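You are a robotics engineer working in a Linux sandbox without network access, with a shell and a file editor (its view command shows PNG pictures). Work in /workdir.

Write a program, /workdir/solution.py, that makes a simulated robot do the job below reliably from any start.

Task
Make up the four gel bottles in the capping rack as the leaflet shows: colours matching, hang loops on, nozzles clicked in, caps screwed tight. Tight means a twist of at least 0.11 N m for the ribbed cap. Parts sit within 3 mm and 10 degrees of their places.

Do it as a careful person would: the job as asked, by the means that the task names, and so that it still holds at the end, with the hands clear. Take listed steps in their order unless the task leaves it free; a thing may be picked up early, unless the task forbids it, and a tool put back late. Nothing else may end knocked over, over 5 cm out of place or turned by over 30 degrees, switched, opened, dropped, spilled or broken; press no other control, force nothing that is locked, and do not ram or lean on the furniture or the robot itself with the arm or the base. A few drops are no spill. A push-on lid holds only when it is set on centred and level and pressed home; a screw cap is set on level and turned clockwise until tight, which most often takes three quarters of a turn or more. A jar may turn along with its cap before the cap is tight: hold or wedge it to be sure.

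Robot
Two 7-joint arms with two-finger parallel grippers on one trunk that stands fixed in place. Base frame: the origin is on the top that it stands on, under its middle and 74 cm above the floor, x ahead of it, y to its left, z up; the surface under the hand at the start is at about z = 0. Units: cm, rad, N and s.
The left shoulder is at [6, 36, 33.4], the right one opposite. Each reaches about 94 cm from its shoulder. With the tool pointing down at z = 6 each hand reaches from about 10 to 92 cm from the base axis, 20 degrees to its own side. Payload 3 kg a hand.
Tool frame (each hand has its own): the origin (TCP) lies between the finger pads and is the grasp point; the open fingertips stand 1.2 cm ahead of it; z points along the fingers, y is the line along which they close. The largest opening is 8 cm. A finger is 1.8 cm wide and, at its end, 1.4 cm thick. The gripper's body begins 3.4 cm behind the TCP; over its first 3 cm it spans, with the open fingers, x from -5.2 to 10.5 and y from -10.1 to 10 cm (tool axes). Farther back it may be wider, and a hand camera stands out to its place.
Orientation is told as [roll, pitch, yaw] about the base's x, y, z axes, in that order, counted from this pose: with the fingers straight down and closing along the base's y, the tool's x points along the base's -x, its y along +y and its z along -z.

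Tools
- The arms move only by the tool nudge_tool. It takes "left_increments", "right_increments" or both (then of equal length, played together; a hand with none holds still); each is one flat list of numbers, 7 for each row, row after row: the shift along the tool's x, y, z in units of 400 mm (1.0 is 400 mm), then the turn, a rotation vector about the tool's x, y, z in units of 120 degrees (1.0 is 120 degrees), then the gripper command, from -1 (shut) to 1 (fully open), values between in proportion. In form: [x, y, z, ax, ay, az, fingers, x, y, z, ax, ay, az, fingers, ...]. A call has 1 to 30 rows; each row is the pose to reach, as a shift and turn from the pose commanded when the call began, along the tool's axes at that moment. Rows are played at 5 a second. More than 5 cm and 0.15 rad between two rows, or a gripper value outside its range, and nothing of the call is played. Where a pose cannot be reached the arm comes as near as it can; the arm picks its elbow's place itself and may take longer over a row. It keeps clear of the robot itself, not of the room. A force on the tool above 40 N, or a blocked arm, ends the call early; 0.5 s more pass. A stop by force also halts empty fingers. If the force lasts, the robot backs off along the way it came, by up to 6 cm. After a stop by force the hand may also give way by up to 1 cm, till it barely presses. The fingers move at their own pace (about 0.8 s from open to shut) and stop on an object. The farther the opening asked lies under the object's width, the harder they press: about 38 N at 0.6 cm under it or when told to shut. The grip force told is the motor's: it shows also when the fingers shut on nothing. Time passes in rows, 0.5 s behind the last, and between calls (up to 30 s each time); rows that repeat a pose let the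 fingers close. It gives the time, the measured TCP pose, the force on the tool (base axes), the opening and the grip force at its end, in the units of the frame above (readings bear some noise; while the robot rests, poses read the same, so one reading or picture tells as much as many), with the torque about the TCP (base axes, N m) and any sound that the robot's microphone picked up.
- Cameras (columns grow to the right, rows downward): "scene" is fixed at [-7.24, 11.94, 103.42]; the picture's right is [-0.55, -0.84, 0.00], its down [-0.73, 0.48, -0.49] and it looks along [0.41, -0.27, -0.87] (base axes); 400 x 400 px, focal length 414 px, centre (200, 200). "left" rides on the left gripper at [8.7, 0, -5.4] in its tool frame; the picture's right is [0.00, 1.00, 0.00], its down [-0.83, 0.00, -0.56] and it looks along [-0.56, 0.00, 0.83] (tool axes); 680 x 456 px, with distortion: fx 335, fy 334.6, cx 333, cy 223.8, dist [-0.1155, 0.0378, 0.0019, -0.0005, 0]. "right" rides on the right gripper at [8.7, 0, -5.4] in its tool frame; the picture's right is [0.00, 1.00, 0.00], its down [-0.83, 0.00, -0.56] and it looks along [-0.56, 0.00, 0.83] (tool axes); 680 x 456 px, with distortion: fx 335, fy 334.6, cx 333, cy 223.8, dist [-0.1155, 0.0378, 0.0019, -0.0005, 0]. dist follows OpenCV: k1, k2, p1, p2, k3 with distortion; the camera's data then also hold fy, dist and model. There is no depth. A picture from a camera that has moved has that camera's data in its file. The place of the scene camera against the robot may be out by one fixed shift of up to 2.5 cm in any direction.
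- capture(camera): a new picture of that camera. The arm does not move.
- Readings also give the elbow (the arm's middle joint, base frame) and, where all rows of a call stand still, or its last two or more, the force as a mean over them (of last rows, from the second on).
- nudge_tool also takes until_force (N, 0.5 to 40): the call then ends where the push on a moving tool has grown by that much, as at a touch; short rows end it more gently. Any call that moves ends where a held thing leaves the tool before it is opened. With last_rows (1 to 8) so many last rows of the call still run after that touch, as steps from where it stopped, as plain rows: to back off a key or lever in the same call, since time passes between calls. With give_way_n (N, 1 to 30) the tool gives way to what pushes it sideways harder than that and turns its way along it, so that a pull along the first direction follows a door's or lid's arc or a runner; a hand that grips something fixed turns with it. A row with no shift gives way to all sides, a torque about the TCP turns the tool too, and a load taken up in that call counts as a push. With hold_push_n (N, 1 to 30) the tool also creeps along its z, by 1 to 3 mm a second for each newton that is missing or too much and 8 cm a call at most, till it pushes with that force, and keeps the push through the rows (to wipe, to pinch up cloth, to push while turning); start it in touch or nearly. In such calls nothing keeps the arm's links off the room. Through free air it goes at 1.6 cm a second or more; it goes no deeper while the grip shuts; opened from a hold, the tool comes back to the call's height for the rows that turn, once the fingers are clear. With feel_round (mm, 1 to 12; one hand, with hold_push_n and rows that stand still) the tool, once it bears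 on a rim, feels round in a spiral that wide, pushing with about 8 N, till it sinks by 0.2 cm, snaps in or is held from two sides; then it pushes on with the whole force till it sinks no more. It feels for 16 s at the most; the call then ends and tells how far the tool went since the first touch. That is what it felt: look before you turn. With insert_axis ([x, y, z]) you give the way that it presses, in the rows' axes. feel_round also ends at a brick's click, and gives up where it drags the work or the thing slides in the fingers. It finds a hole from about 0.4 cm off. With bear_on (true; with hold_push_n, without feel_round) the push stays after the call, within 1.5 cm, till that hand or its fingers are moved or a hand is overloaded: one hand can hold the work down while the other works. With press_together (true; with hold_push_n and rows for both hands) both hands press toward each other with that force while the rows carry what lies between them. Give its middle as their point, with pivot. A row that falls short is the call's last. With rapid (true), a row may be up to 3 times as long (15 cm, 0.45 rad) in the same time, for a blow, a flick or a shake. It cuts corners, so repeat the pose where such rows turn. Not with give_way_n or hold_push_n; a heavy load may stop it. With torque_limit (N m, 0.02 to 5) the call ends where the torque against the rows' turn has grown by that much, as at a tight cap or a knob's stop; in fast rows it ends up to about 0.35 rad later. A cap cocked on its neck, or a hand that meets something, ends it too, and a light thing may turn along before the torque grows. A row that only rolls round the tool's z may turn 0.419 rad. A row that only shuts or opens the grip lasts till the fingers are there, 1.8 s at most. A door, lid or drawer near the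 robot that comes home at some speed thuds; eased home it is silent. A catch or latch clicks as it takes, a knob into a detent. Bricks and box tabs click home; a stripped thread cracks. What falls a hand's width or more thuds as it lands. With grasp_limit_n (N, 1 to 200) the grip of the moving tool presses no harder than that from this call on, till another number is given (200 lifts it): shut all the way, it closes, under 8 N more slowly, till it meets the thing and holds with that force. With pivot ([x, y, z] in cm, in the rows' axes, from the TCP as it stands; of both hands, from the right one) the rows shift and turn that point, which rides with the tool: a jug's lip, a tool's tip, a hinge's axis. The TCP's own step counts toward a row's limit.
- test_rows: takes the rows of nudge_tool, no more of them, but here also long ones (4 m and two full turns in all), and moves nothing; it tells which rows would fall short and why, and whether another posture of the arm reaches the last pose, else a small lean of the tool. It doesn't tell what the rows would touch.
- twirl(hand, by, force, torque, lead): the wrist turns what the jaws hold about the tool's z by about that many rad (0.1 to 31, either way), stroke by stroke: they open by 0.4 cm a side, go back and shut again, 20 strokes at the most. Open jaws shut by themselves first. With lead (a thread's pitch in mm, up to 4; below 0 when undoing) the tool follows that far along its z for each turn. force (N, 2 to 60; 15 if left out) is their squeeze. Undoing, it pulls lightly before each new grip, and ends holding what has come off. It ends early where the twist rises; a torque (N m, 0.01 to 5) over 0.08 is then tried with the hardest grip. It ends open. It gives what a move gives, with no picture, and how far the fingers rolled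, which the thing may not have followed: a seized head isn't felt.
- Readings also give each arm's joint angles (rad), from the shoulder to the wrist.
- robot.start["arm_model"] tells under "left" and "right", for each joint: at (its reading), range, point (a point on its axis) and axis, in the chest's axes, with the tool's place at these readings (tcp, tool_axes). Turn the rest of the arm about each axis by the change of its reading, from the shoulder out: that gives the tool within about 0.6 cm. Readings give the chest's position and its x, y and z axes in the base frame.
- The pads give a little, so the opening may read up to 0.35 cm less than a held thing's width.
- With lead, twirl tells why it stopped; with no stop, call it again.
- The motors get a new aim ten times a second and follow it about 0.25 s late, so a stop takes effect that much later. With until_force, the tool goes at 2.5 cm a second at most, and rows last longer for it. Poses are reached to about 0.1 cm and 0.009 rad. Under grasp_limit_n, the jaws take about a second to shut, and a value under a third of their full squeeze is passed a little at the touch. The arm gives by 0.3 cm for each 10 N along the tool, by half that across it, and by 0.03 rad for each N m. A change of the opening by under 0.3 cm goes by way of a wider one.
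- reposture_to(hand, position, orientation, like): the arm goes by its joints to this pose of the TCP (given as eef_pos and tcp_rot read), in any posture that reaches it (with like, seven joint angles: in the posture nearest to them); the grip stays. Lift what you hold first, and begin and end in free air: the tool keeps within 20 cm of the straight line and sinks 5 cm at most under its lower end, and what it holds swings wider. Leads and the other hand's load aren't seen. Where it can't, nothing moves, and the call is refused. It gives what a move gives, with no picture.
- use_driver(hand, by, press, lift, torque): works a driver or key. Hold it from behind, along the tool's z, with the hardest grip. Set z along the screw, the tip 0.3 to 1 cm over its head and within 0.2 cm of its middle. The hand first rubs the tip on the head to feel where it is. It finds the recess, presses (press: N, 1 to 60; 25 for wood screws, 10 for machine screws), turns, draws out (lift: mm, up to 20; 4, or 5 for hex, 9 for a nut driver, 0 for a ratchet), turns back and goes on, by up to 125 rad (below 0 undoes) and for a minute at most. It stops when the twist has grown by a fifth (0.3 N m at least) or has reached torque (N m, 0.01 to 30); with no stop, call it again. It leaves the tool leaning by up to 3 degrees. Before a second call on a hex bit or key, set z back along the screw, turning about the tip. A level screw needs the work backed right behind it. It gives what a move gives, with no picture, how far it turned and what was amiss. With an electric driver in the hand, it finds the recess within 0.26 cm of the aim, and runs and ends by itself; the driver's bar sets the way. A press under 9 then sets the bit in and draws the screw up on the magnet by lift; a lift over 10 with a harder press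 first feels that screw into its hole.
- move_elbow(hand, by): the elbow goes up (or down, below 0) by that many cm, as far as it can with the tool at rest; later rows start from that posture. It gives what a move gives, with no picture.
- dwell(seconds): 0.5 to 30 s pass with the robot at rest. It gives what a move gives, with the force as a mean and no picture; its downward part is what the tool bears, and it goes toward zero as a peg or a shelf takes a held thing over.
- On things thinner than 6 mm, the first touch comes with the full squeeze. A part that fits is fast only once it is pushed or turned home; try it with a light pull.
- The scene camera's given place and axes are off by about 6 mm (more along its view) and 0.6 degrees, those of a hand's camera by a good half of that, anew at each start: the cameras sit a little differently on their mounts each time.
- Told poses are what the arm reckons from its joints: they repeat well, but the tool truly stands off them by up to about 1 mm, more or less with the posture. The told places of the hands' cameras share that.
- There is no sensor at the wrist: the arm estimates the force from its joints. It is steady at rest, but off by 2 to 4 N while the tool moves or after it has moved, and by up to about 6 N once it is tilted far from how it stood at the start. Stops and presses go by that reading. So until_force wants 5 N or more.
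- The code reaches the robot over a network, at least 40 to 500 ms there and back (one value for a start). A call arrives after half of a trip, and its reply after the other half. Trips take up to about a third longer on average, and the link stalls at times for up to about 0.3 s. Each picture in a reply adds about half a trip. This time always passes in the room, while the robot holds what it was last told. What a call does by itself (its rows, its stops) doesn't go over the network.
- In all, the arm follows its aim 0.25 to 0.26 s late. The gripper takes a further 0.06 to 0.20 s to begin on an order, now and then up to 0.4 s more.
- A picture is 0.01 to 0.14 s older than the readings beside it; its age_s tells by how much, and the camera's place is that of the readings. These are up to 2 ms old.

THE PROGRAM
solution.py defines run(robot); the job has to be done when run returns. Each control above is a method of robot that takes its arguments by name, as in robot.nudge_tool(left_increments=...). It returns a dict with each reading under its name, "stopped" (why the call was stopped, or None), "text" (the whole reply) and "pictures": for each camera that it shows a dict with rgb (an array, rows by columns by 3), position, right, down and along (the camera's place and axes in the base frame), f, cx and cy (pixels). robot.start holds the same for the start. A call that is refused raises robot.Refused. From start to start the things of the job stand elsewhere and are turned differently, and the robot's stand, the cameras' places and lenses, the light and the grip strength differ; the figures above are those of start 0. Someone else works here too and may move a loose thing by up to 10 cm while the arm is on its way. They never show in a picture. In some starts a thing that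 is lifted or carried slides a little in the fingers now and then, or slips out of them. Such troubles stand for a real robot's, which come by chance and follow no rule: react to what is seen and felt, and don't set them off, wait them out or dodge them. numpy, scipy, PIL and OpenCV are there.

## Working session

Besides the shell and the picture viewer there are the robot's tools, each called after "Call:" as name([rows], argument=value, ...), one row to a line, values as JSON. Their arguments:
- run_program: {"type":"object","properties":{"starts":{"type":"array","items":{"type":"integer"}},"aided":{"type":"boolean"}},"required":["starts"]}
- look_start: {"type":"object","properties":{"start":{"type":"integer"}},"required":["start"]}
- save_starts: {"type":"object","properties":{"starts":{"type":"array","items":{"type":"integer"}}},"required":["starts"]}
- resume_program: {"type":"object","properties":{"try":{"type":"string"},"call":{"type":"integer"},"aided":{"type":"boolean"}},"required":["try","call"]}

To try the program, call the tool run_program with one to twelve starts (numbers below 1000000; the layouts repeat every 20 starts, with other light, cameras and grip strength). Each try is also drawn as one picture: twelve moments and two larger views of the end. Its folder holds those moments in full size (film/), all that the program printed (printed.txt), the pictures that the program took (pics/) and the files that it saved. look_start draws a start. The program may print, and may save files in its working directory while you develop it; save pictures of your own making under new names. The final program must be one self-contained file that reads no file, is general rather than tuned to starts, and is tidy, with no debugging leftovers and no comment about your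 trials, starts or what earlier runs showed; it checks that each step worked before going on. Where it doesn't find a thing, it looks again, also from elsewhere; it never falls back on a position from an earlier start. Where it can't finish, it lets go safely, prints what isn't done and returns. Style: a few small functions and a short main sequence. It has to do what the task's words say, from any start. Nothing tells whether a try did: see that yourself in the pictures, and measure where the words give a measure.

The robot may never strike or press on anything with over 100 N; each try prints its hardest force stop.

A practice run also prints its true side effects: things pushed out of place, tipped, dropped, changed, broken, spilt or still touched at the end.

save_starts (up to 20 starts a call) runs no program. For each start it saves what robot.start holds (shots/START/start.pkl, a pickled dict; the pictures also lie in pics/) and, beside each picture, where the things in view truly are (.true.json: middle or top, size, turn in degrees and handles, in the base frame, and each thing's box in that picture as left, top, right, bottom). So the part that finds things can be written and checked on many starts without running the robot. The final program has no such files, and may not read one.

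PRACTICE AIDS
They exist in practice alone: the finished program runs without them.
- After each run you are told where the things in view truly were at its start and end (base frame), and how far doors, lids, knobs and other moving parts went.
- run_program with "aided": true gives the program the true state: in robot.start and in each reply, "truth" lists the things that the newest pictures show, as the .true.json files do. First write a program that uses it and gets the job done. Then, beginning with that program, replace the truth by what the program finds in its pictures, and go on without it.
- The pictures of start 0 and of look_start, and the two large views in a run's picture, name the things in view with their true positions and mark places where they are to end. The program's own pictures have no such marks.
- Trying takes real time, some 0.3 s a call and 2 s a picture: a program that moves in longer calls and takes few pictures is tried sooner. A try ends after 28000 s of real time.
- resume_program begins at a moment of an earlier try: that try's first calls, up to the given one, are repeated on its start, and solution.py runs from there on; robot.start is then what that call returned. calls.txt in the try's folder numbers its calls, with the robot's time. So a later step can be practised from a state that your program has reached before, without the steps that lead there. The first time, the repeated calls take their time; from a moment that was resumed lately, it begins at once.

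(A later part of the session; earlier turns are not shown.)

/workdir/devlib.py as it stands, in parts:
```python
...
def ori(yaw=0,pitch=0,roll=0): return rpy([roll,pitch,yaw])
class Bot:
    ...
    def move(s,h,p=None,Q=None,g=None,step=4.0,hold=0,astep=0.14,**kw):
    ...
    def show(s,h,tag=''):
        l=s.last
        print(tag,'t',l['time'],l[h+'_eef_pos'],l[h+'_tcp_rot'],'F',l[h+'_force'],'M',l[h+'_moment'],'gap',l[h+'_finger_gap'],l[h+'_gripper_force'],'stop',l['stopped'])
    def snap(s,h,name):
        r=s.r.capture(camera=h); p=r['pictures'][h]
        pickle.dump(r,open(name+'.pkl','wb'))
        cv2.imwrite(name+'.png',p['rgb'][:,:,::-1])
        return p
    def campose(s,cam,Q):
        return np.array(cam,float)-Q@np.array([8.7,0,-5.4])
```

Call:
run_program(starts=[0], aided=true)

```text
start 0: the program ran to its end; ended at 37 s after 30 calls; force stops 0; side effects: none; picture: runs/003_start0/film.png
truly, at the start (base frame, cm): open mint bottle middle [40.9, 8.4, 4.0], turned -59.0 degrees; hang loop middle [30.7, -34.1, 1.6], turned 0.0 degrees; open lemon bottle middle [20.0, 22.3, 4.0], turned 7.0 degrees; hang loop middle [37.2, -34.1, 1.6], turned 0.0 degrees; open rose bottle middle [36.4, 30.1, 4.0], turned 171.0 degrees; hang loop middle [36.2, -27.1, 1.6], turned 0.0 degrees; open lavender bottle middle [38.3, 25.1, 4.0], turned 96.0 degrees; hang loop middle [29.7, -27.1, 1.6], turned 0.0 degrees; dropper nozzle middle [40.8, -12.0, 1.6], turned -146.0 degrees; ribbed cap middle [21.3, -29.1, 2.1], turned 98.0 degrees; dropper nozzle middle [46.1, 19.4, 1.6], turned -102.0 degrees; ribbed cap middle [44.8, 1.2, 2.1], turned -178.0 degrees; dropper nozzle middle [19.2, -17.3, 1.6], turned -85.0 degrees; ribbed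 cap middle [26.9, -40.0, 2.1], turned 45.0 degrees; dropper nozzle middle [45.8, 4.8, 1.6], turned 60.0 degrees; ribbed cap middle [47.2, -3.2, 2.1], turned 69.0 degrees
truly, at the end (base frame, cm): open mint bottle middle [40.9, 8.4, 4.0], turned -59.0 degrees; hang loop middle [30.7, -34.1, 1.6], turned 0.0 degrees; open lemon bottle middle [20.0, 22.3, 4.0], turned 7.0 degrees; hang loop middle [37.2, -34.1, 1.6], turned 0.0 degrees; open rose bottle middle [36.4, 30.1, 4.0], turned 171.0 degrees; hang loop middle [36.2, -27.1, 1.6], turned 0.0 degrees; open lavender bottle middle [38.3, 25.1, 4.0], turned 96.0 degrees; hang loop middle [29.7, -27.1, 1.6], turned 0.0 degrees; dropper nozzle middle [40.8, -12.0, 1.6], turned -146.0 degrees; ribbed cap middle [21.3, -29.1, 2.1], turned 98.0 degrees; dropper nozzle middle [46.1, 19.4, 1.6], turned -102.0 degrees; ribbed cap middle [44.8, 1.2, 2.1], turned -178.0 degrees; dropper nozzle middle [19.2, -17.3, 1.6], turned -85.0 degrees; ribbed cap middle [26.9, -40.0, 2.1], turned 45.0 degrees; dropper nozzle middle [45.8, 4.8, 1.6], turned 60.0 degrees; ribbed cap middle [47.2, -3.2, 2.1], turned 69.0 degrees
668, -0.098, 2.646, -0.065, 1.155, 0.232]
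left_elbow: [-6.4, 40.4, 63.3]
right_eef_pos: [54.03, -42.71, 35.26]
right_tcp_rot: [0.0, 0.0, 0.0]
right_force: [-0.3, -1.8, 0.8]
right_moment: [0.15, 0.03, -0.04]
right_finger_gap: 8.0
right_gripper_force: 0.0
right_joint angles: [-0.145, -0.202, 0.005, 2.243, 0.002, 1.101, -0.14]
right_elbow: [7.69, -36.2, 65.99]
left joints allow a turn about the tool's z of: [4.712, -2.793]
chest position: [-0.01, 0.01, 33.39]
chest axes: [[1.0, 0.0, 0.0], [0.0, 1.0, 0.0], [0.0, 0.0, 1.0]] dict_keys(['stopped', 'text', 'time', 'left_eef_pos', 'left_tcp_rot', 'left_force', 'left_moment', 'left_finger_gap', 'left_gripper_force', 'left_joint angles', 'left_elbow', 'right_eef_pos', 'right_tcp_rot', 'right_force', 'right_moment', 'right_finger_gap', 'right_gripper_force', 'right_joint angles', 'right_elbow', "left joints allow a turn about the tool's z of", 'chest position', 'chest axes', 'truth', 'pictures']) dict_keys([]) 1.1552608013153076
 t 3.9 [56.18, -20.94, 28.97] [0.0, -0.452, -0.003] F [0.7, -1.4, -0.2] M [0.19, 0.1, 0.12] gap 8.0 0.1 stop None
 t 5.2 [56.2, -12.01, 28.9] [0.0, -0.452, -0.003] F [0.3, 0.4, -0.9] M [-0.09, -0.02, 0.03] gap 8.0 0.0 stop None
 t 6.8 [52.09, -21.01, 20.94] [0.002, -0.454, -0.002] F [2.1, 2.6, 1.7] M [-0.35, 0.52, -0.12] gap 8.0 0.1 stop None
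 t 8.1 [52.17, -10.0, 20.92] [-0.002, -0.452, -0.003] F [1.0, 0.4, -0.6] M [-0.09, 0.11, 0.06] gap 8.0 0.1 stop None
 t 13.7 [56.17, 8.11, 28.96] [-0.004, -0.449, 0.005] F [0.1, -0.8, -1.3] M [0.05, -0.12, 0.17] gap 8.0 0.1 stop None
 t 15.1 [56.19, -2.95, 28.97] [0.0, -0.449, 0.007] F [1.0, 0.9, -0.7] M [0.01, 0.06, 0.1] gap 8.0 0.0 stop None
 t 17.4 [52.22, 6.02, 20.97] [-0.003, -0.448, 0.005] F [0.3, -1.6, -0.1] M [0.21, -0.04, 0.18] gap 8.0 0.0 stop None
 t 18.7 [52.21, -3.02, 20.93] [-0.002, -0.448, 0.007] F [1.6, 0.3, -1.6] M [0.04, 0.25, 0.1] gap 8.0 0.1 stop None
 t 21.1 [36.22, 19.9, 30.67] [-0.004, 0.585, -0.003] F [1.5, -0.3, -0.5] M [-0.01, 0.13, 0.06] gap 8.0 0.0 stop None
 t 24.2 [34.25, -6.01, 12.64] [-0.002, 0.59, 0.0] F [0.4, 0.8, -0.7] M [-0.11, 0.24, 0.19] gap 8.0 0.1 stop None
 t 28.7 [36.19, -24.97, 30.69] [0.0, 0.588, -0.002] F [-1.3, -3.0, 2.3] M [0.3, -0.09, -0.01] gap 8.0 0.0 stop None
 t 30.9 [37.26, -30.03, 6.66] [0.002, 0.594, 0.0] F [-0.3, -4.8, 1.5] M [0.39, 0.14, -0.15] gap 8.0 0.1 stop None
 t 34.9 [33.01, -30.03, 7.97] [-0.002, -0.002, -0.003] F [1.5, 0.4, 0.4] M [0.02, 0.29, 0.18] gap 8.0 0.1 stop None
27.830843448638916
```

```bash
cd /workdir; ls runs/003_start0 runs/003_start0/*/; head -30 runs/003_start0/printed.txt; cat runs/003_start0/calls.txt | head
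```

```text
runs/003_start0:
calls.txt
film
film.png
leafL0.pkl
leafL0.png
leafL1.pkl
leafL1.png
leafL2.pkl
leafL2.png
leafL3.pkl
leafL3.png
leafR0.pkl
leafR0.png
leafR1.pkl
leafR1.png
leafR2.pkl
leafR2.png
leafR3.pkl
leafR3.png
loopsR.pkl
loopsR.png
loopsR2.pkl
loopsR2.png
pics
printed.txt
rackL.pkl
rackL.png
solution.py
topL.pkl
topL.png
topR.pkl
topR.png

runs/003_start0/film/:
00_0s.png
01_5s.png
02_5s.png
03_11s.png
04_17s.png
05_17s.png
06_24s.png
07_24s.png
08_31s.png
09_37s.png
10_37s.png
11_37s.png

runs/003_start0/pics/:
000_left.json
000_left.png
000_right.json
000_right.png
000_scene.json
000_scene.png
003_right.json
003_right.png
006_right.json
006_right.png
008_right.json
008_right.png
010_right.json
010_right.png
014_left.json
014_left.png
016_left.json
016_left.png
019_left.json
019_left.png
021_left.json
021_left.png
023_left.json
023_left.png
026_left.json
026_left.png
029_right.json
029_right.png
032_right.json
032_right.png
034_right.json
034_right.png
/workdir/runs/003_start0 ['Refused', '__class__', '__delattr__', '__dict__', '__dir__', '__doc__', '__eq__', '__firstlineno__', '__format__', '__ge__', '__getattr__', '__getattribute__', '__getstate__', '__gt__', '__hash__', '__init__', '__init_subclass__', '__le__', '__lt__', '__module__', '__ne__', '__new__', '__reduce__', '__reduce_ex__', '__repr__', '__setattr__', '__sizeof__', '__static_attributes__', '__str__', '__subclasshook__', '__weakref__', '_answer', '_n', 'start']
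time: 2.0
left_eef_pos: [39.94, 30.08, 34.99]
left_tcp_rot: [-0.003, -0.007, 0.001]
left_force: [1.4, -1.1, -1.0]
left_moment: [0.12, -0.08, 0.04]
left_finger_gap: 8.0
left_gripper_force: 0.1
left_joint angles: [0.281, -0.668, -0.098, 2.646, -0.065, 1.155, 0.232]
left_elbow: [-6.4, 40.4, 63.3]
right_eef_pos: [54.03, -42.71, 35.26]
right_tcp_rot: [0.0, 0.0, 0.0]
right_force: [-0.3, -1.8, 0.8]
right_moment: [0.15, 0.03, -0.04]
right_finger_gap: 8.0
right_gripper_force: 0.0
right_joint angles: [-0.145, -0.202, 0.005, 2.243, 0.002, 1.101, -0.14]
right_elbow: [7.69, -36.2, 65.99]
left joints allow a turn about the tool's z of: [4.712, -2.793]
chest position: [-0.01, 0.01, 33.39]
chest axes: [[1.0, 0.0, 0.0], [0.0, 1.0, 0.0], [0.0, 0.0, 1.0]] dict_keys(['stopped', 'text', 'time', 'left_eef_pos', 'left_tcp_rot', 'left_force', 'left_moment', 'left_finger_gap', 'left_gripper_force', 'left_joint angles', 'left_elbow', 'right_eef_pos', 'right_tcp_rot', 'right_force', 'right_moment', 'right_finger_gap', 'right_gripper_force', 'right_joint angles', 'right_elbow', "left joints allow a turn about the tool's z of", 'chest position', 'chest axes', 'truth', 'pictures']) dict_keys([]) 1.1552608013153076
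 t 3.9 [56.18, -20.94, 28.97] [0.0, -0.452, -0.003] F [0.7, -1.4, -0.2] M [0.19, 0.1, 0.12] gap 8.0 0.1 stop None
 t 5.2 [56.2, -12.01, 28.9] [0.0, -0.452, -0.003] F [0.3, 0.4, -0.9] M [-0.09, -0.02, 0.03] gap 8.0 0.0 stop None
 t 6.8 [52.09, -21.01, 20.94] [0.002, -0.454, -0.002] F [2.1, 2.6, 1.7] M [-0.35, 0.52, -0.12] gap 8.0 0.1 stop None
 t 8.1 [52.17, -10.0, 20.92] [-0.002, -0.452, -0.003] F [1.0, 0.4, -0.6] M [-0.09, 0.11, 0.06] gap 8.0 0.1 stop None
 t 13.7 [56.17, 8.11, 28.96] [-0.004, -0.449, 0.005] F [0.1, -0.8, -1.3] M [0.05, -0.12, 0.17] gap 8.0 0.1 stop None
 t 15.1 [56.19, -2.95, 28.97] [0.0, -0.449, 0.007] F [1.0, 0.9, -0.7] M [0.01, 0.06, 0.1] gap 8.0 0.0 stop None
 t 17.4 [52.22, 6.02, 20.97] [-0.003, -0.448, 0.005] F [0.3, -1.6, -0.1] M [0.21, -0.04, 0.18] gap 8.0 0.0 stop None
 t 18.7 [52.21, -3.02, 20.93] [-0.002, -0.448, 0.007] F [1.6, 0.3, -1.6] M [0.04, 0.25, 0.1] gap 8.0 0.1 stop None
 t 21.1 [36.22, 19.9, 30.67] [-0.004, 0.585, -0.003] F [1.5, -0.3, -0.5] M [-0.01, 0.13, 0.06] gap 8.0 0.0 stop None
1 2.0 s nudge_tool
2 3.9 s nudge_tool
3 4.0 s capture
4 5.2 s nudge_tool
5 5.3 s capture
6 6.8 s nudge_tool
7 6.9 s capture
8 8.1 s nudge_tool
9 8.2 s capture
10 10.9 s nudge_tool
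```

View /workdir/runs/003_start0/film.png

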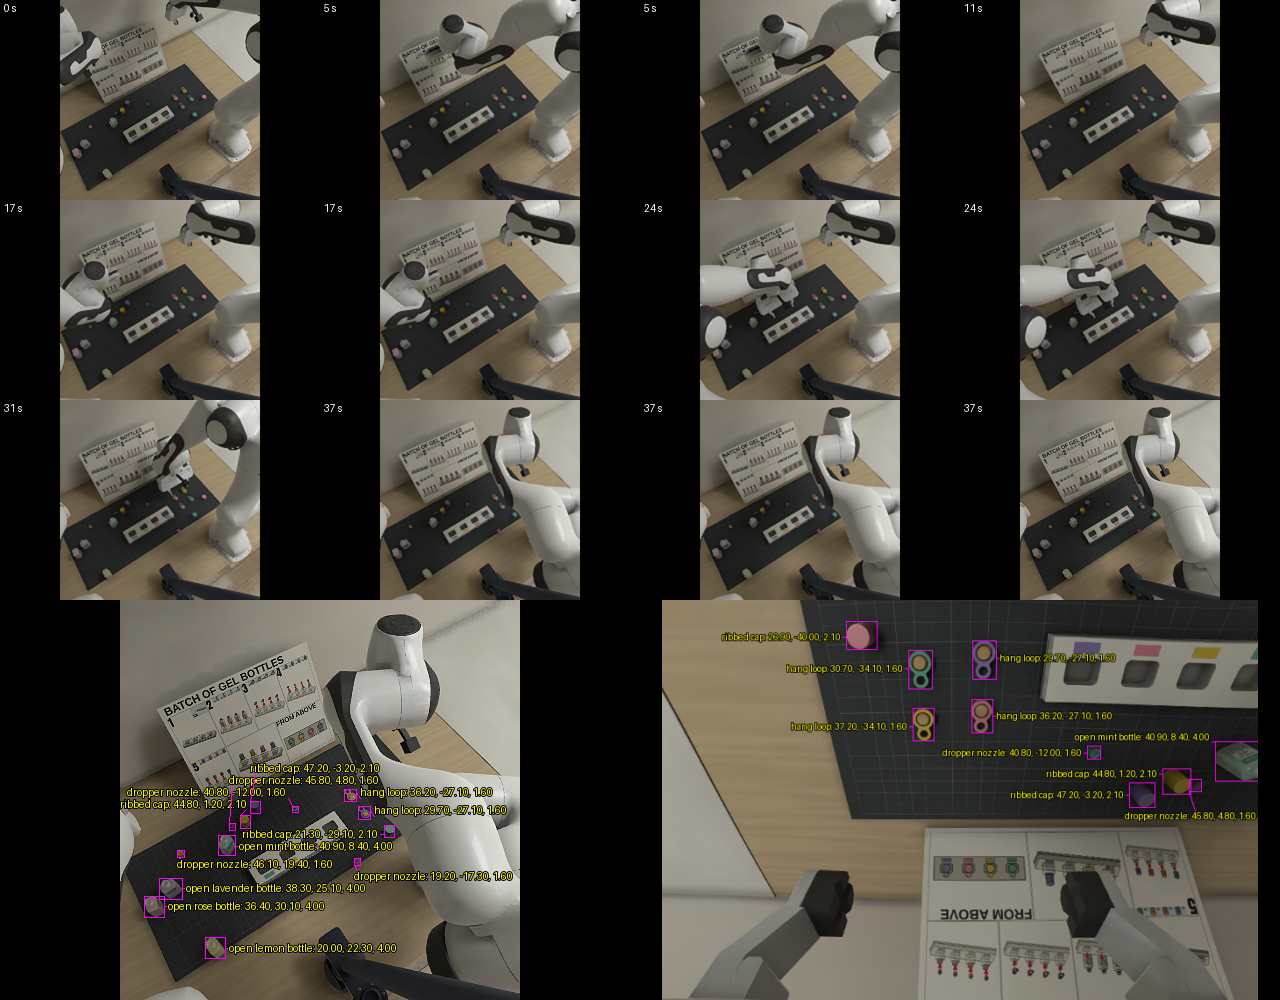

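```bash
cd /workdir; python3 -c "
import cv2,numpy as np
d='runs/003_start0/'
f=lambda n: cv2.resize(cv2.convertScaleAbs(cv2.imread(d+n+'.png')[::-1,::-1],alpha=1.5),None,fx=1.4,fy=1.4,interpolation=cv2.INTER_CUBIC)
cv2.imwrite('tmp/a.png',np.vstack([np.hstack([f('leafL0'),f('leafR1')]),np.hstack([f('leafL2'),f('leafR3')])]))
cv2.imwrite('tmp/b.png',np.vstack([np.hstack([f('topL'),f('topR')]),np.hstack([f('rackL'),f('loopsR')])]))
"
```

```text
(no output)
```

View /workdir/tmp/a.png

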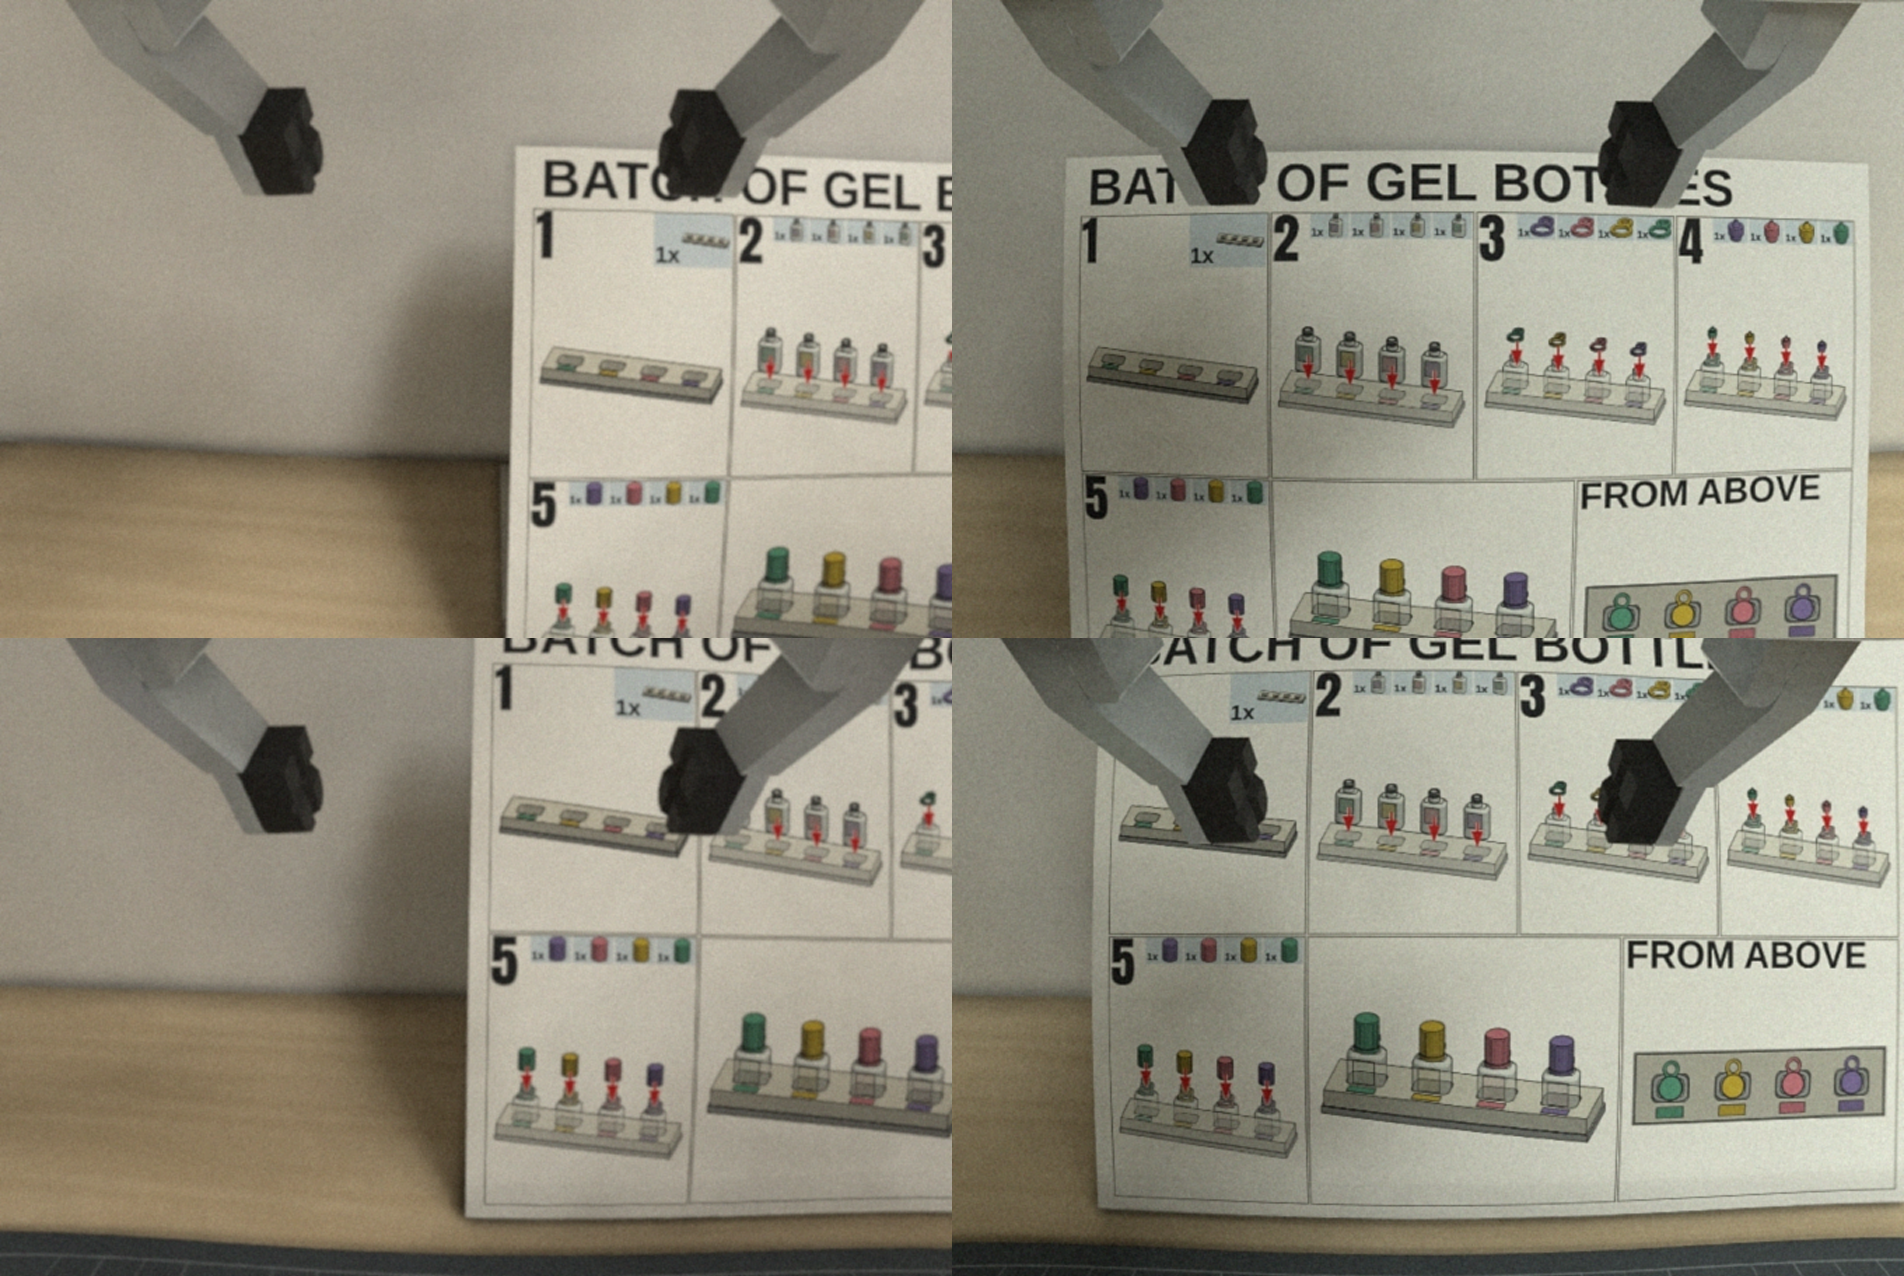

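View /workdir/tmp/b.png

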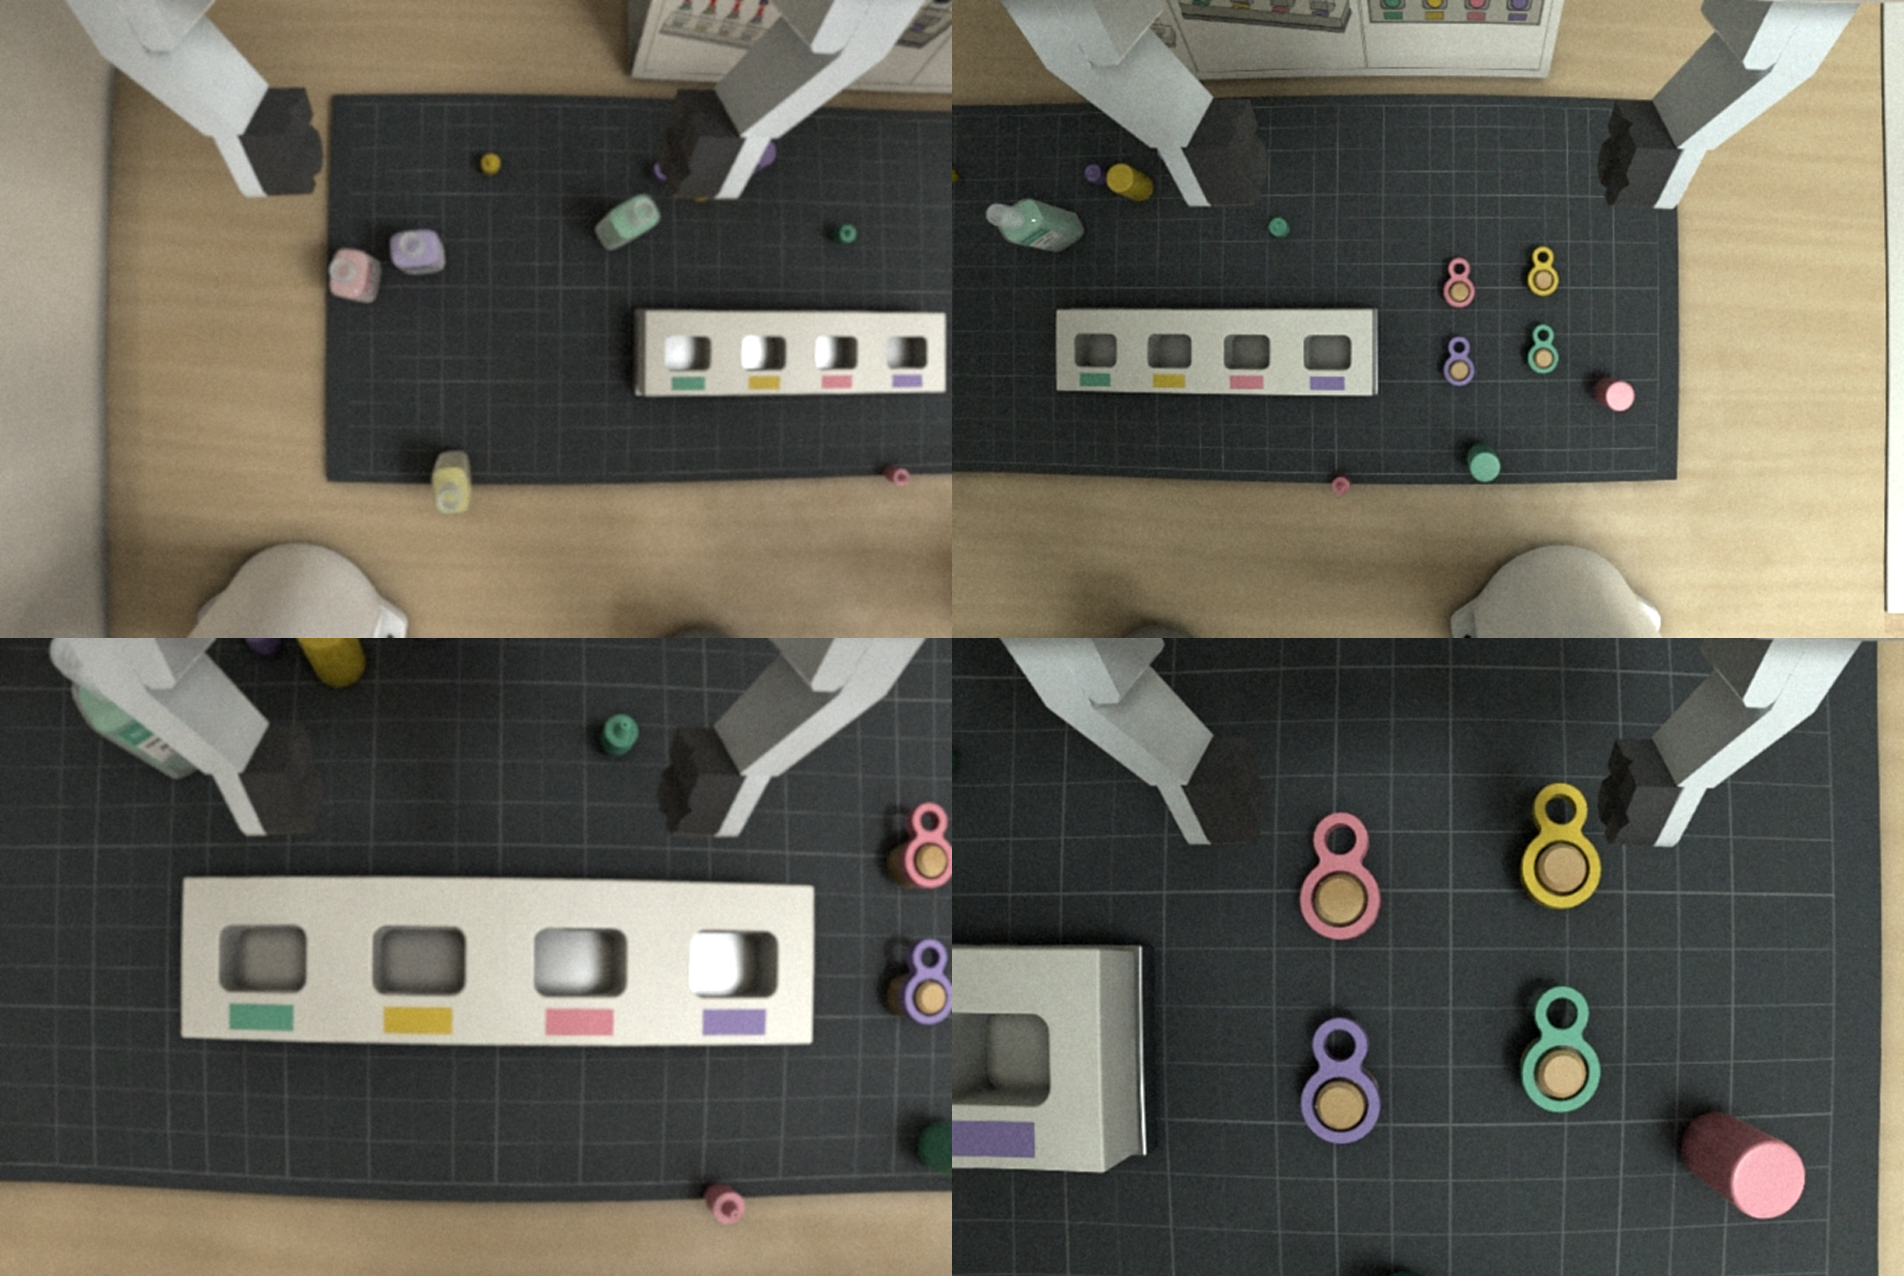

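```bash
cd /workdir; cat > solution.py <<'EOF'
import sys,os
sys.path.insert(0,'/workdir')
from devlib import *
def look(b,h,target,dist,yaw,pitch,name):
    Q=ori(yaw,pitch)
    al=Q@np.array([-0.5635,0,0.8261])
    p=b.campose(np.array(target)-al*dist,Q)
    b.move(h,p,Q); b.show(h,name); b.snap(h,name)
def up(b,h,z=22):
    p=b.cmd[h][0].copy(); p[2]=z; b.move(h,p)
def run(robot):
    b=Bot(robot)
    b.move('left',[40,30,35],ori())
    h='right'
    look(b,h,[64,-2,17.5],15,0,-0.4,'l2')
    look(b,h,[64,-12,17.5],15,0,-0.4,'l3')
    look(b,h,[64,-21,17.5],15,0,-0.4,'l4')
    look(b,h,[58.5,-21,8],16,0,-0.3,'l7')
    look(b,h,[58.5,-8,8],16,0,-0.3,'l6')
    b.move(h,[45,-12,20],ori())
    look(b,h,[40.8,-12,3],13,0,0,'noz')
    look(b,h,[40.8,-12,5],13,0,-0.35,'noz2')
    up(b,h)
    b.move(h,[36,-34,20],ori())
    look(b,h,[36.2,-34.1,3],13,0,0,'loop')
    up(b,h,15)
    b.move(h,[36,-34,15],ori(1.57))
    look(b,h,[36.2,-34.1,4],13,1.57,-0.2,'loop2')
    up(b,h,30)
    b.move(h,[36,-40,30],ori(0))
    h='left'
    b.move(h,[41,8,22],ori(0.54))
    look(b,h,[40.9,8.4,8],13,0.54,-0.2,'bot1')
    up(b,h)
    b.move(h,[41,8,22],ori(0.54-1.57))
    look(b,h,[40.9,8.4,8],13,0.54-1.57,-0.2,'bot2')
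    up(b,h)
    b.move(h,[41,8,22],ori(0.54-3.14))
    look(b,h,[40.9,8.4,8],13,0.54-3.14,-0.2,'bot3')
    up(b,h)
    b.move(h,[41,8,22],ori(0.54-1.57))
    b.move(h,[41,8,22],ori(0.54))
    look(b,h,[40.9,8.4,7.4],14,0.54,0.59,'bot4')
    up(b,h)
EOF
```

```text
(no output)
```

Call:
run_program(starts=[0], aided=true)

```text
start 0: the program ran to its end; ended at 55 s after 43 calls; force stops 0; side effects: none; picture: runs/004_start0/film.png
truly, at the start (base frame, cm): open mint bottle middle [40.9, 8.4, 4.0], turned -59.0 degrees; hang loop middle [30.7, -34.1, 1.6], turned 0.0 degrees; open lemon bottle middle [20.0, 22.3, 4.0], turned 7.0 degrees; hang loop middle [37.2, -34.1, 1.6], turned 0.0 degrees; open rose bottle middle [36.4, 30.1, 4.0], turned 171.0 degrees; hang loop middle [36.2, -27.1, 1.6], turned 0.0 degrees; open lavender bottle middle [38.3, 25.1, 4.0], turned 96.0 degrees; hang loop middle [29.7, -27.1, 1.6], turned 0.0 degrees; dropper nozzle middle [40.8, -12.0, 1.6], turned -146.0 degrees; ribbed cap middle [21.3, -29.1, 2.1], turned 98.0 degrees; dropper nozzle middle [46.1, 19.4, 1.6], turned -102.0 degrees; ribbed cap middle [44.8, 1.2, 2.1], turned -178.0 degrees; dropper nozzle middle [19.2, -17.3, 1.6], turned -85.0 degrees; ribbed cap middle [26.9, -40.0, 2.1], turned 45.0 degrees; dropper nozzle middle [45.8, 4.8, 1.6], turned 60.0 degrees; ribbed cap middle [47.2, -3.2, 2.1], turned 69.0 degrees
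truly, at the end (base frame, cm): open mint bottle middle [40.9, 8.4, 4.0], turned -59.0 degrees; hang loop middle [30.7, -34.1, 1.6], turned 0.0 degrees; open lemon bottle middle [20.0, 22.3, 4.0], turned 7.0 degrees; hang loop middle [37.2, -34.1, 1.6], turned 0.0 degrees; open rose bottle middle [36.4, 30.1, 4.0], turned 171.0 degrees; hang loop middle [36.2, -27.1, 1.6], turned 0.0 degrees; open lavender bottle middle [38.3, 25.1, 4.0], turned 96.0 degrees; hang loop middle [29.7, -27.1, 1.6], turned 0.0 degrees; dropper nozzle middle [40.8, -12.0, 1.6], turned -146.0 degrees; ribbed cap middle [21.3, -29.1, 2.1], turned 98.0 degrees; dropper nozzle middle [46.1, 19.4, 1.6], turned -102.0 degrees; ribbed cap middle [44.8, 1.2, 2.1], turned -178.0 degrees; dropper nozzle middle [19.2, -17.3, 1.6], turned -85.0 degrees; ribbed cap middle [26.9, -40.0, 2.1], turned 45.0 degrees; dropper nozzle middle [45.8, 4.8, 1.6], turned 60.0 degrees; ribbed cap middle [47.2, -3.2, 2.1], turned 69.0 degrees
l2 t 4.9 [61.49, -1.97, 24.07] [-0.004, -0.398, -0.002] F [1.3, -0.6, -0.1] M [-0.01, 0.11, 0.07] gap 8.0 0.1 stop None
l3 t 6.3 [61.49, -12.03, 24.1] [0.0, -0.401, 0.0] F [1.2, 2.2, 0.2] M [-0.1, 0.31, -0.04] gap 8.0 0.0 stop None
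l4 t 7.6 [61.49, -21.0, 24.1] [0.0, -0.401, 0.0] F [1.2, 2.0, 0.3] M [-0.23, 0.24, 0.0] gap 8.0 0.1 stop None
l7 t 9.0 [55.87, -21.02, 15.43] [0.003, -0.304, -0.003] F [0.7, 1.8, -0.4] M [-0.16, 0.05, -0.06] gap 8.0 0.1 stop None
l6 t 10.5 [55.82, -7.93, 15.37] [0.0, -0.3, -0.004] F [2.5, 0.3, -1.2] M [-0.03, 0.24, -0.1] gap 8.0 0.0 stop None
noz t 13.3 [42.15, -12.0, 8.36] [0.0, 0.0, 0.002] F [-0.9, -0.2, -0.5] M [-0.04, 0.0, 0.0] gap 8.0 0.0 stop None
noz2 t 14.9 [40.27, -12.0, 10.56] [0.002, -0.351, 0.002] F [1.8, 1.4, -1.4] M [-0.17, 0.15, -0.04] gap 8.0 0.0 stop None
loop t 19.5 [37.59, -34.15, 8.44] [0.007, 0.002, 0.0] F [0.1, -1.0, 0.8] M [0.09, 0.01, -0.04] gap 8.0 0.0 stop None
loop2 t 25.1 [36.22, -33.79, 9.52] [-0.002, -0.199, 1.574] F [-0.5, -2.0, 0.4] M [0.24, 0.11, 0.1] gap 8.0 0.0 stop None
bot1 t 33.2 [41.13, 8.57, 13.5] [-0.001, -0.201, 0.54] F [0.6, -0.8, -1.3] M [0.19, 0.05, 0.16] gap 8.0 0.0 stop None
bot2 t 38.8 [41.09, 8.16, 13.5] [-0.005, -0.199, -1.033] F [0.0, -1.1, -0.9] M [0.17, -0.01, 0.1] gap 8.0 0.0 stop None
bot3 t 44.6 [40.68, 8.24, 13.47] [0.003, -0.204, -2.602] F [0.7, -0.4, 1.1] M [0.17, 0.03, 0.2] gap 8.0 0.1 stop None
bot4 t 53.7 [44.42, 10.42, 12.08] [-0.004, 0.59, 0.536] F [0.7, -0.2, 1.0] M [-0.01, 0.06, 0.07] gap 8.0 0.0 stop None
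```

```bash
cd /workdir; python3 -c "
import cv2,numpy as np
d='runs/004_start0/'
f=lambda n: cv2.resize(cv2.convertScaleAbs(cv2.imread(d+n+'.png')[::-1,::-1][60:400,190:500],alpha=1.5),None,fx=1.6,fy=1.6,interpolation=cv2.INTER_CUBIC)
cv2.imwrite('tmp/a.png',np.vstack([np.hstack([f('l2'),f('l3'),f('l4')]),np.hstack([f('l6'),f('l7'),f('bot4')])]))
f=lambda n: cv2.resize(cv2.convertScaleAbs(cv2.imread(d+n+'.png')[::-1,::-1][150:400,250:450],alpha=1.6),None,fx=2.2,fy=2.2,interpolation=cv2.INTER_CUBIC)
cv2.imwrite('tmp/b.png',np.vstack([np.hstack([f('noz2'),f('loop'),f('loop2')]),np.hstack([f('bot1'),f('bot2'),f('bot3')])]))
"
```

```text
(no output)
```

View /workdir/tmp/a.png

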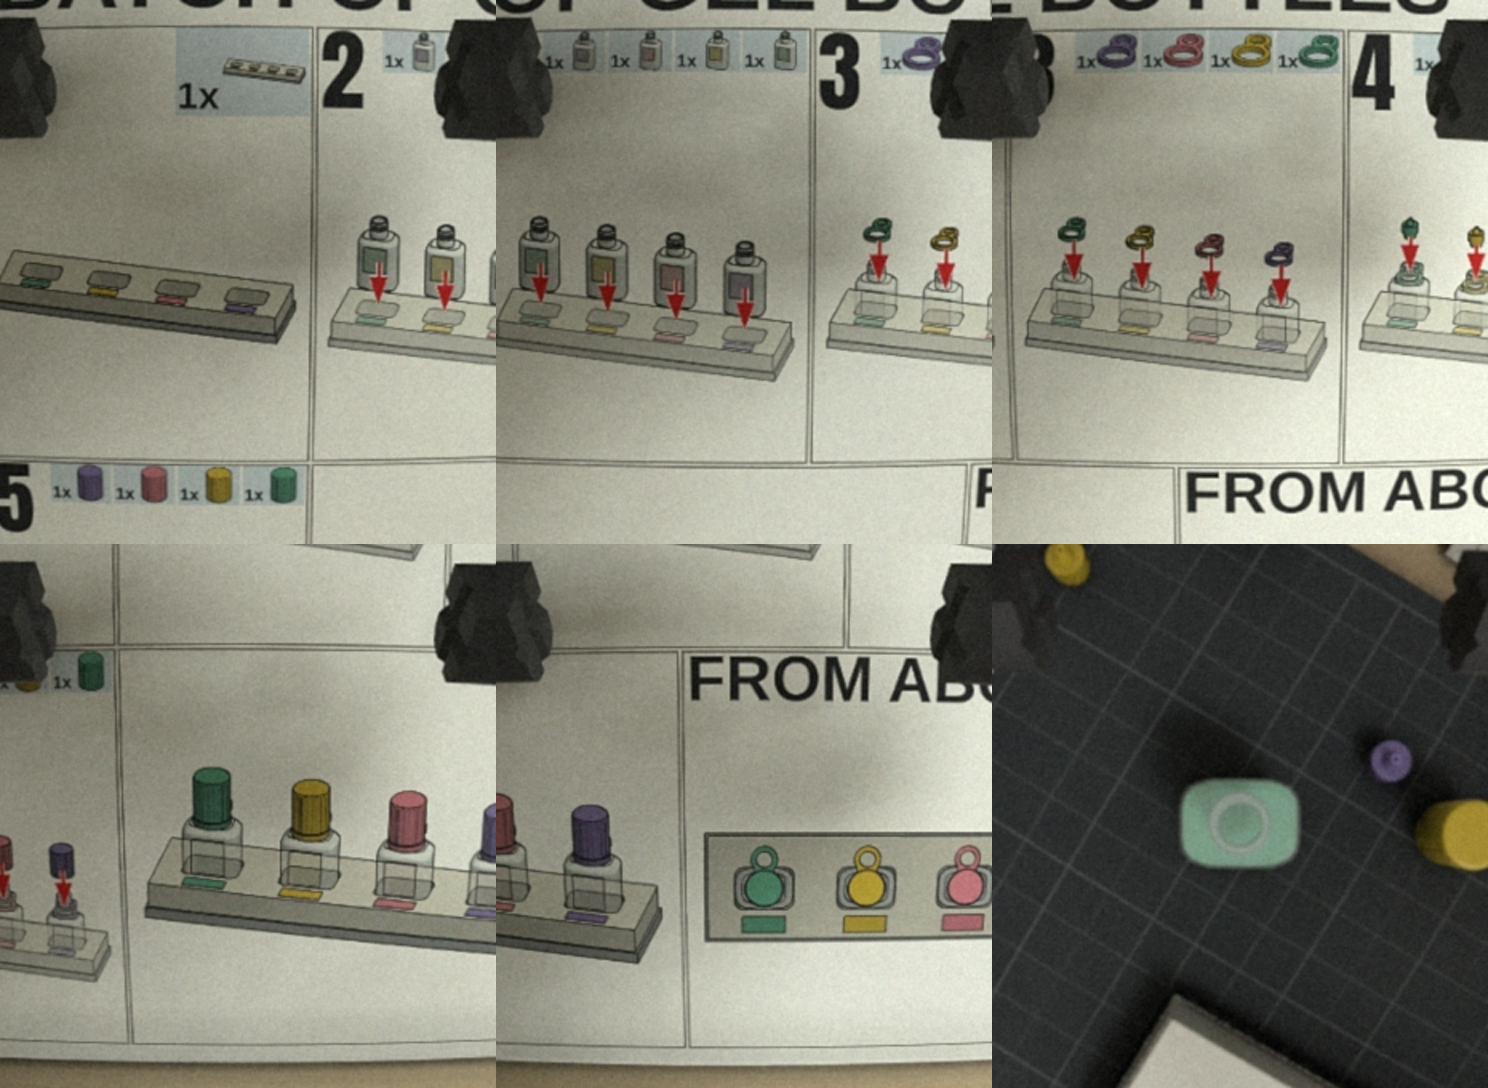

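View /workdir/tmp/b.png

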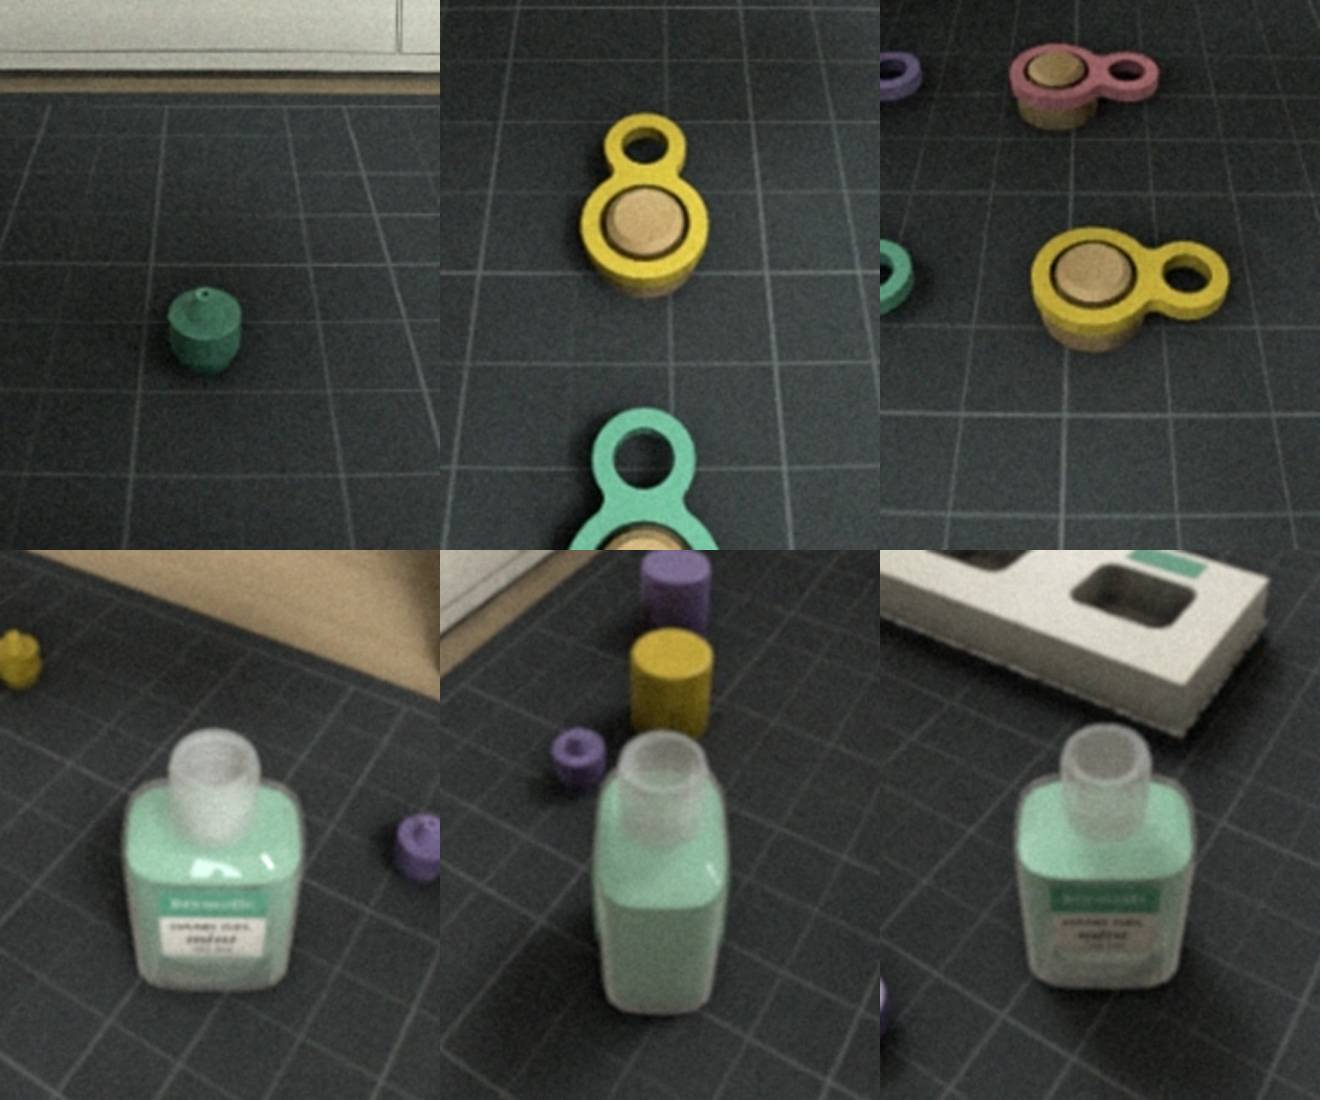

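```bash
cd /workdir; cat > tmp/layouts.py <<'EOF'
import json,numpy as np,cv2,pickle
LAY={}
img=np.full((700,1200,3),255,np.uint8)
def px(x,y): return int(600-y*10),int(680-x*10)
for s in range(20):
    T={}
    for c in ['scene','left','right']:
        for t in json.load(open(f'shots/{s}/pics/000_{c}.true.json'))['things']:
            T[(t['name'],tuple(t['centre']))]=t
    L=list(T.values()); LAY[s]=L
    lo=[t['centre'] for t in L if t['name']=='hang loop']
    ox=max(p[0] for p in lo)-37.2; oy=min(p[1] for p in lo)+34.1
    for t in L:
        if 'leaflet' in t['name'] or 'rack' in t['name'] or 'mat' in t['name']: print(s,ox,oy,t['name'],t['centre'],t['yaw'])
        col={'bot':(0,0,255),'noz':(0,160,0),'cap':(255,0,0)}
        for k,c in col.items():
            if k in t['name'] and 'leaflet' not in t['name']:
                cv2.circle(img,px(*t['centre'][:2]),5,c,-1); cv2.putText(img,str(s),px(t['centre'][0],t['centre'][1]-.5),0,0.35,c)
for y in (36,-36):
    for r in (11,20,25,30): cv2.circle(img,px(6,y),r*10,(0,0,0))
    cv2.circle(img,px(6,y),750,(200,0,200))
for x in range(0,70,10): cv2.line(img,px(x,60),px(x,-60),(220,220,220))
for y in range(-60,70,10): cv2.line(img,px(0,y),px(70,y),(220,220,220))
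cv2.imwrite('tmp/a.png',img)
pickle.dump(LAY,open('tmp/lay.pkl','wb'))
EOF
python3 tmp/layouts.py
```

```text
2 -5.0 5.0 bottling leaflet [59.6, -1.9, 13.3] -91.0
2 -5.0 5.0 black work mat [30.9, -1.6, 1.0] -90.0
2 -5.0 5.0 capping rack [25.4, -1.6, 1.9] -90.0
4 0.0 0.0 bottling leaflet [64.6, -6.0, 13.3] -90.0
6 0.0 10.0 bottling leaflet [63.9, 3.4, 13.3] -90.0
7 0.0 10.0 bottling leaflet [64.6, 5.0, 13.3] -90.0
11 -5.0 5.0 bottling leaflet [58.9, -1.6, 13.3] -90.0
12 -5.0 5.0 bottling leaflet [59.7, -0.9, 13.3] -91.0
12 -5.0 5.0 black work mat [30.9, -1.6, 1.0] -90.0
14 0.0 10.0 bottling leaflet [64.7, 0.0, 13.3] -89.0
16 0.0 0.0 bottling leaflet [63.9, -6.6, 13.3] -90.0
16 0.0 0.0 black work mat [35.9, -6.6, 1.0] -90.0
16 0.0 0.0 capping rack [30.4, -6.6, 1.9] -90.0
```

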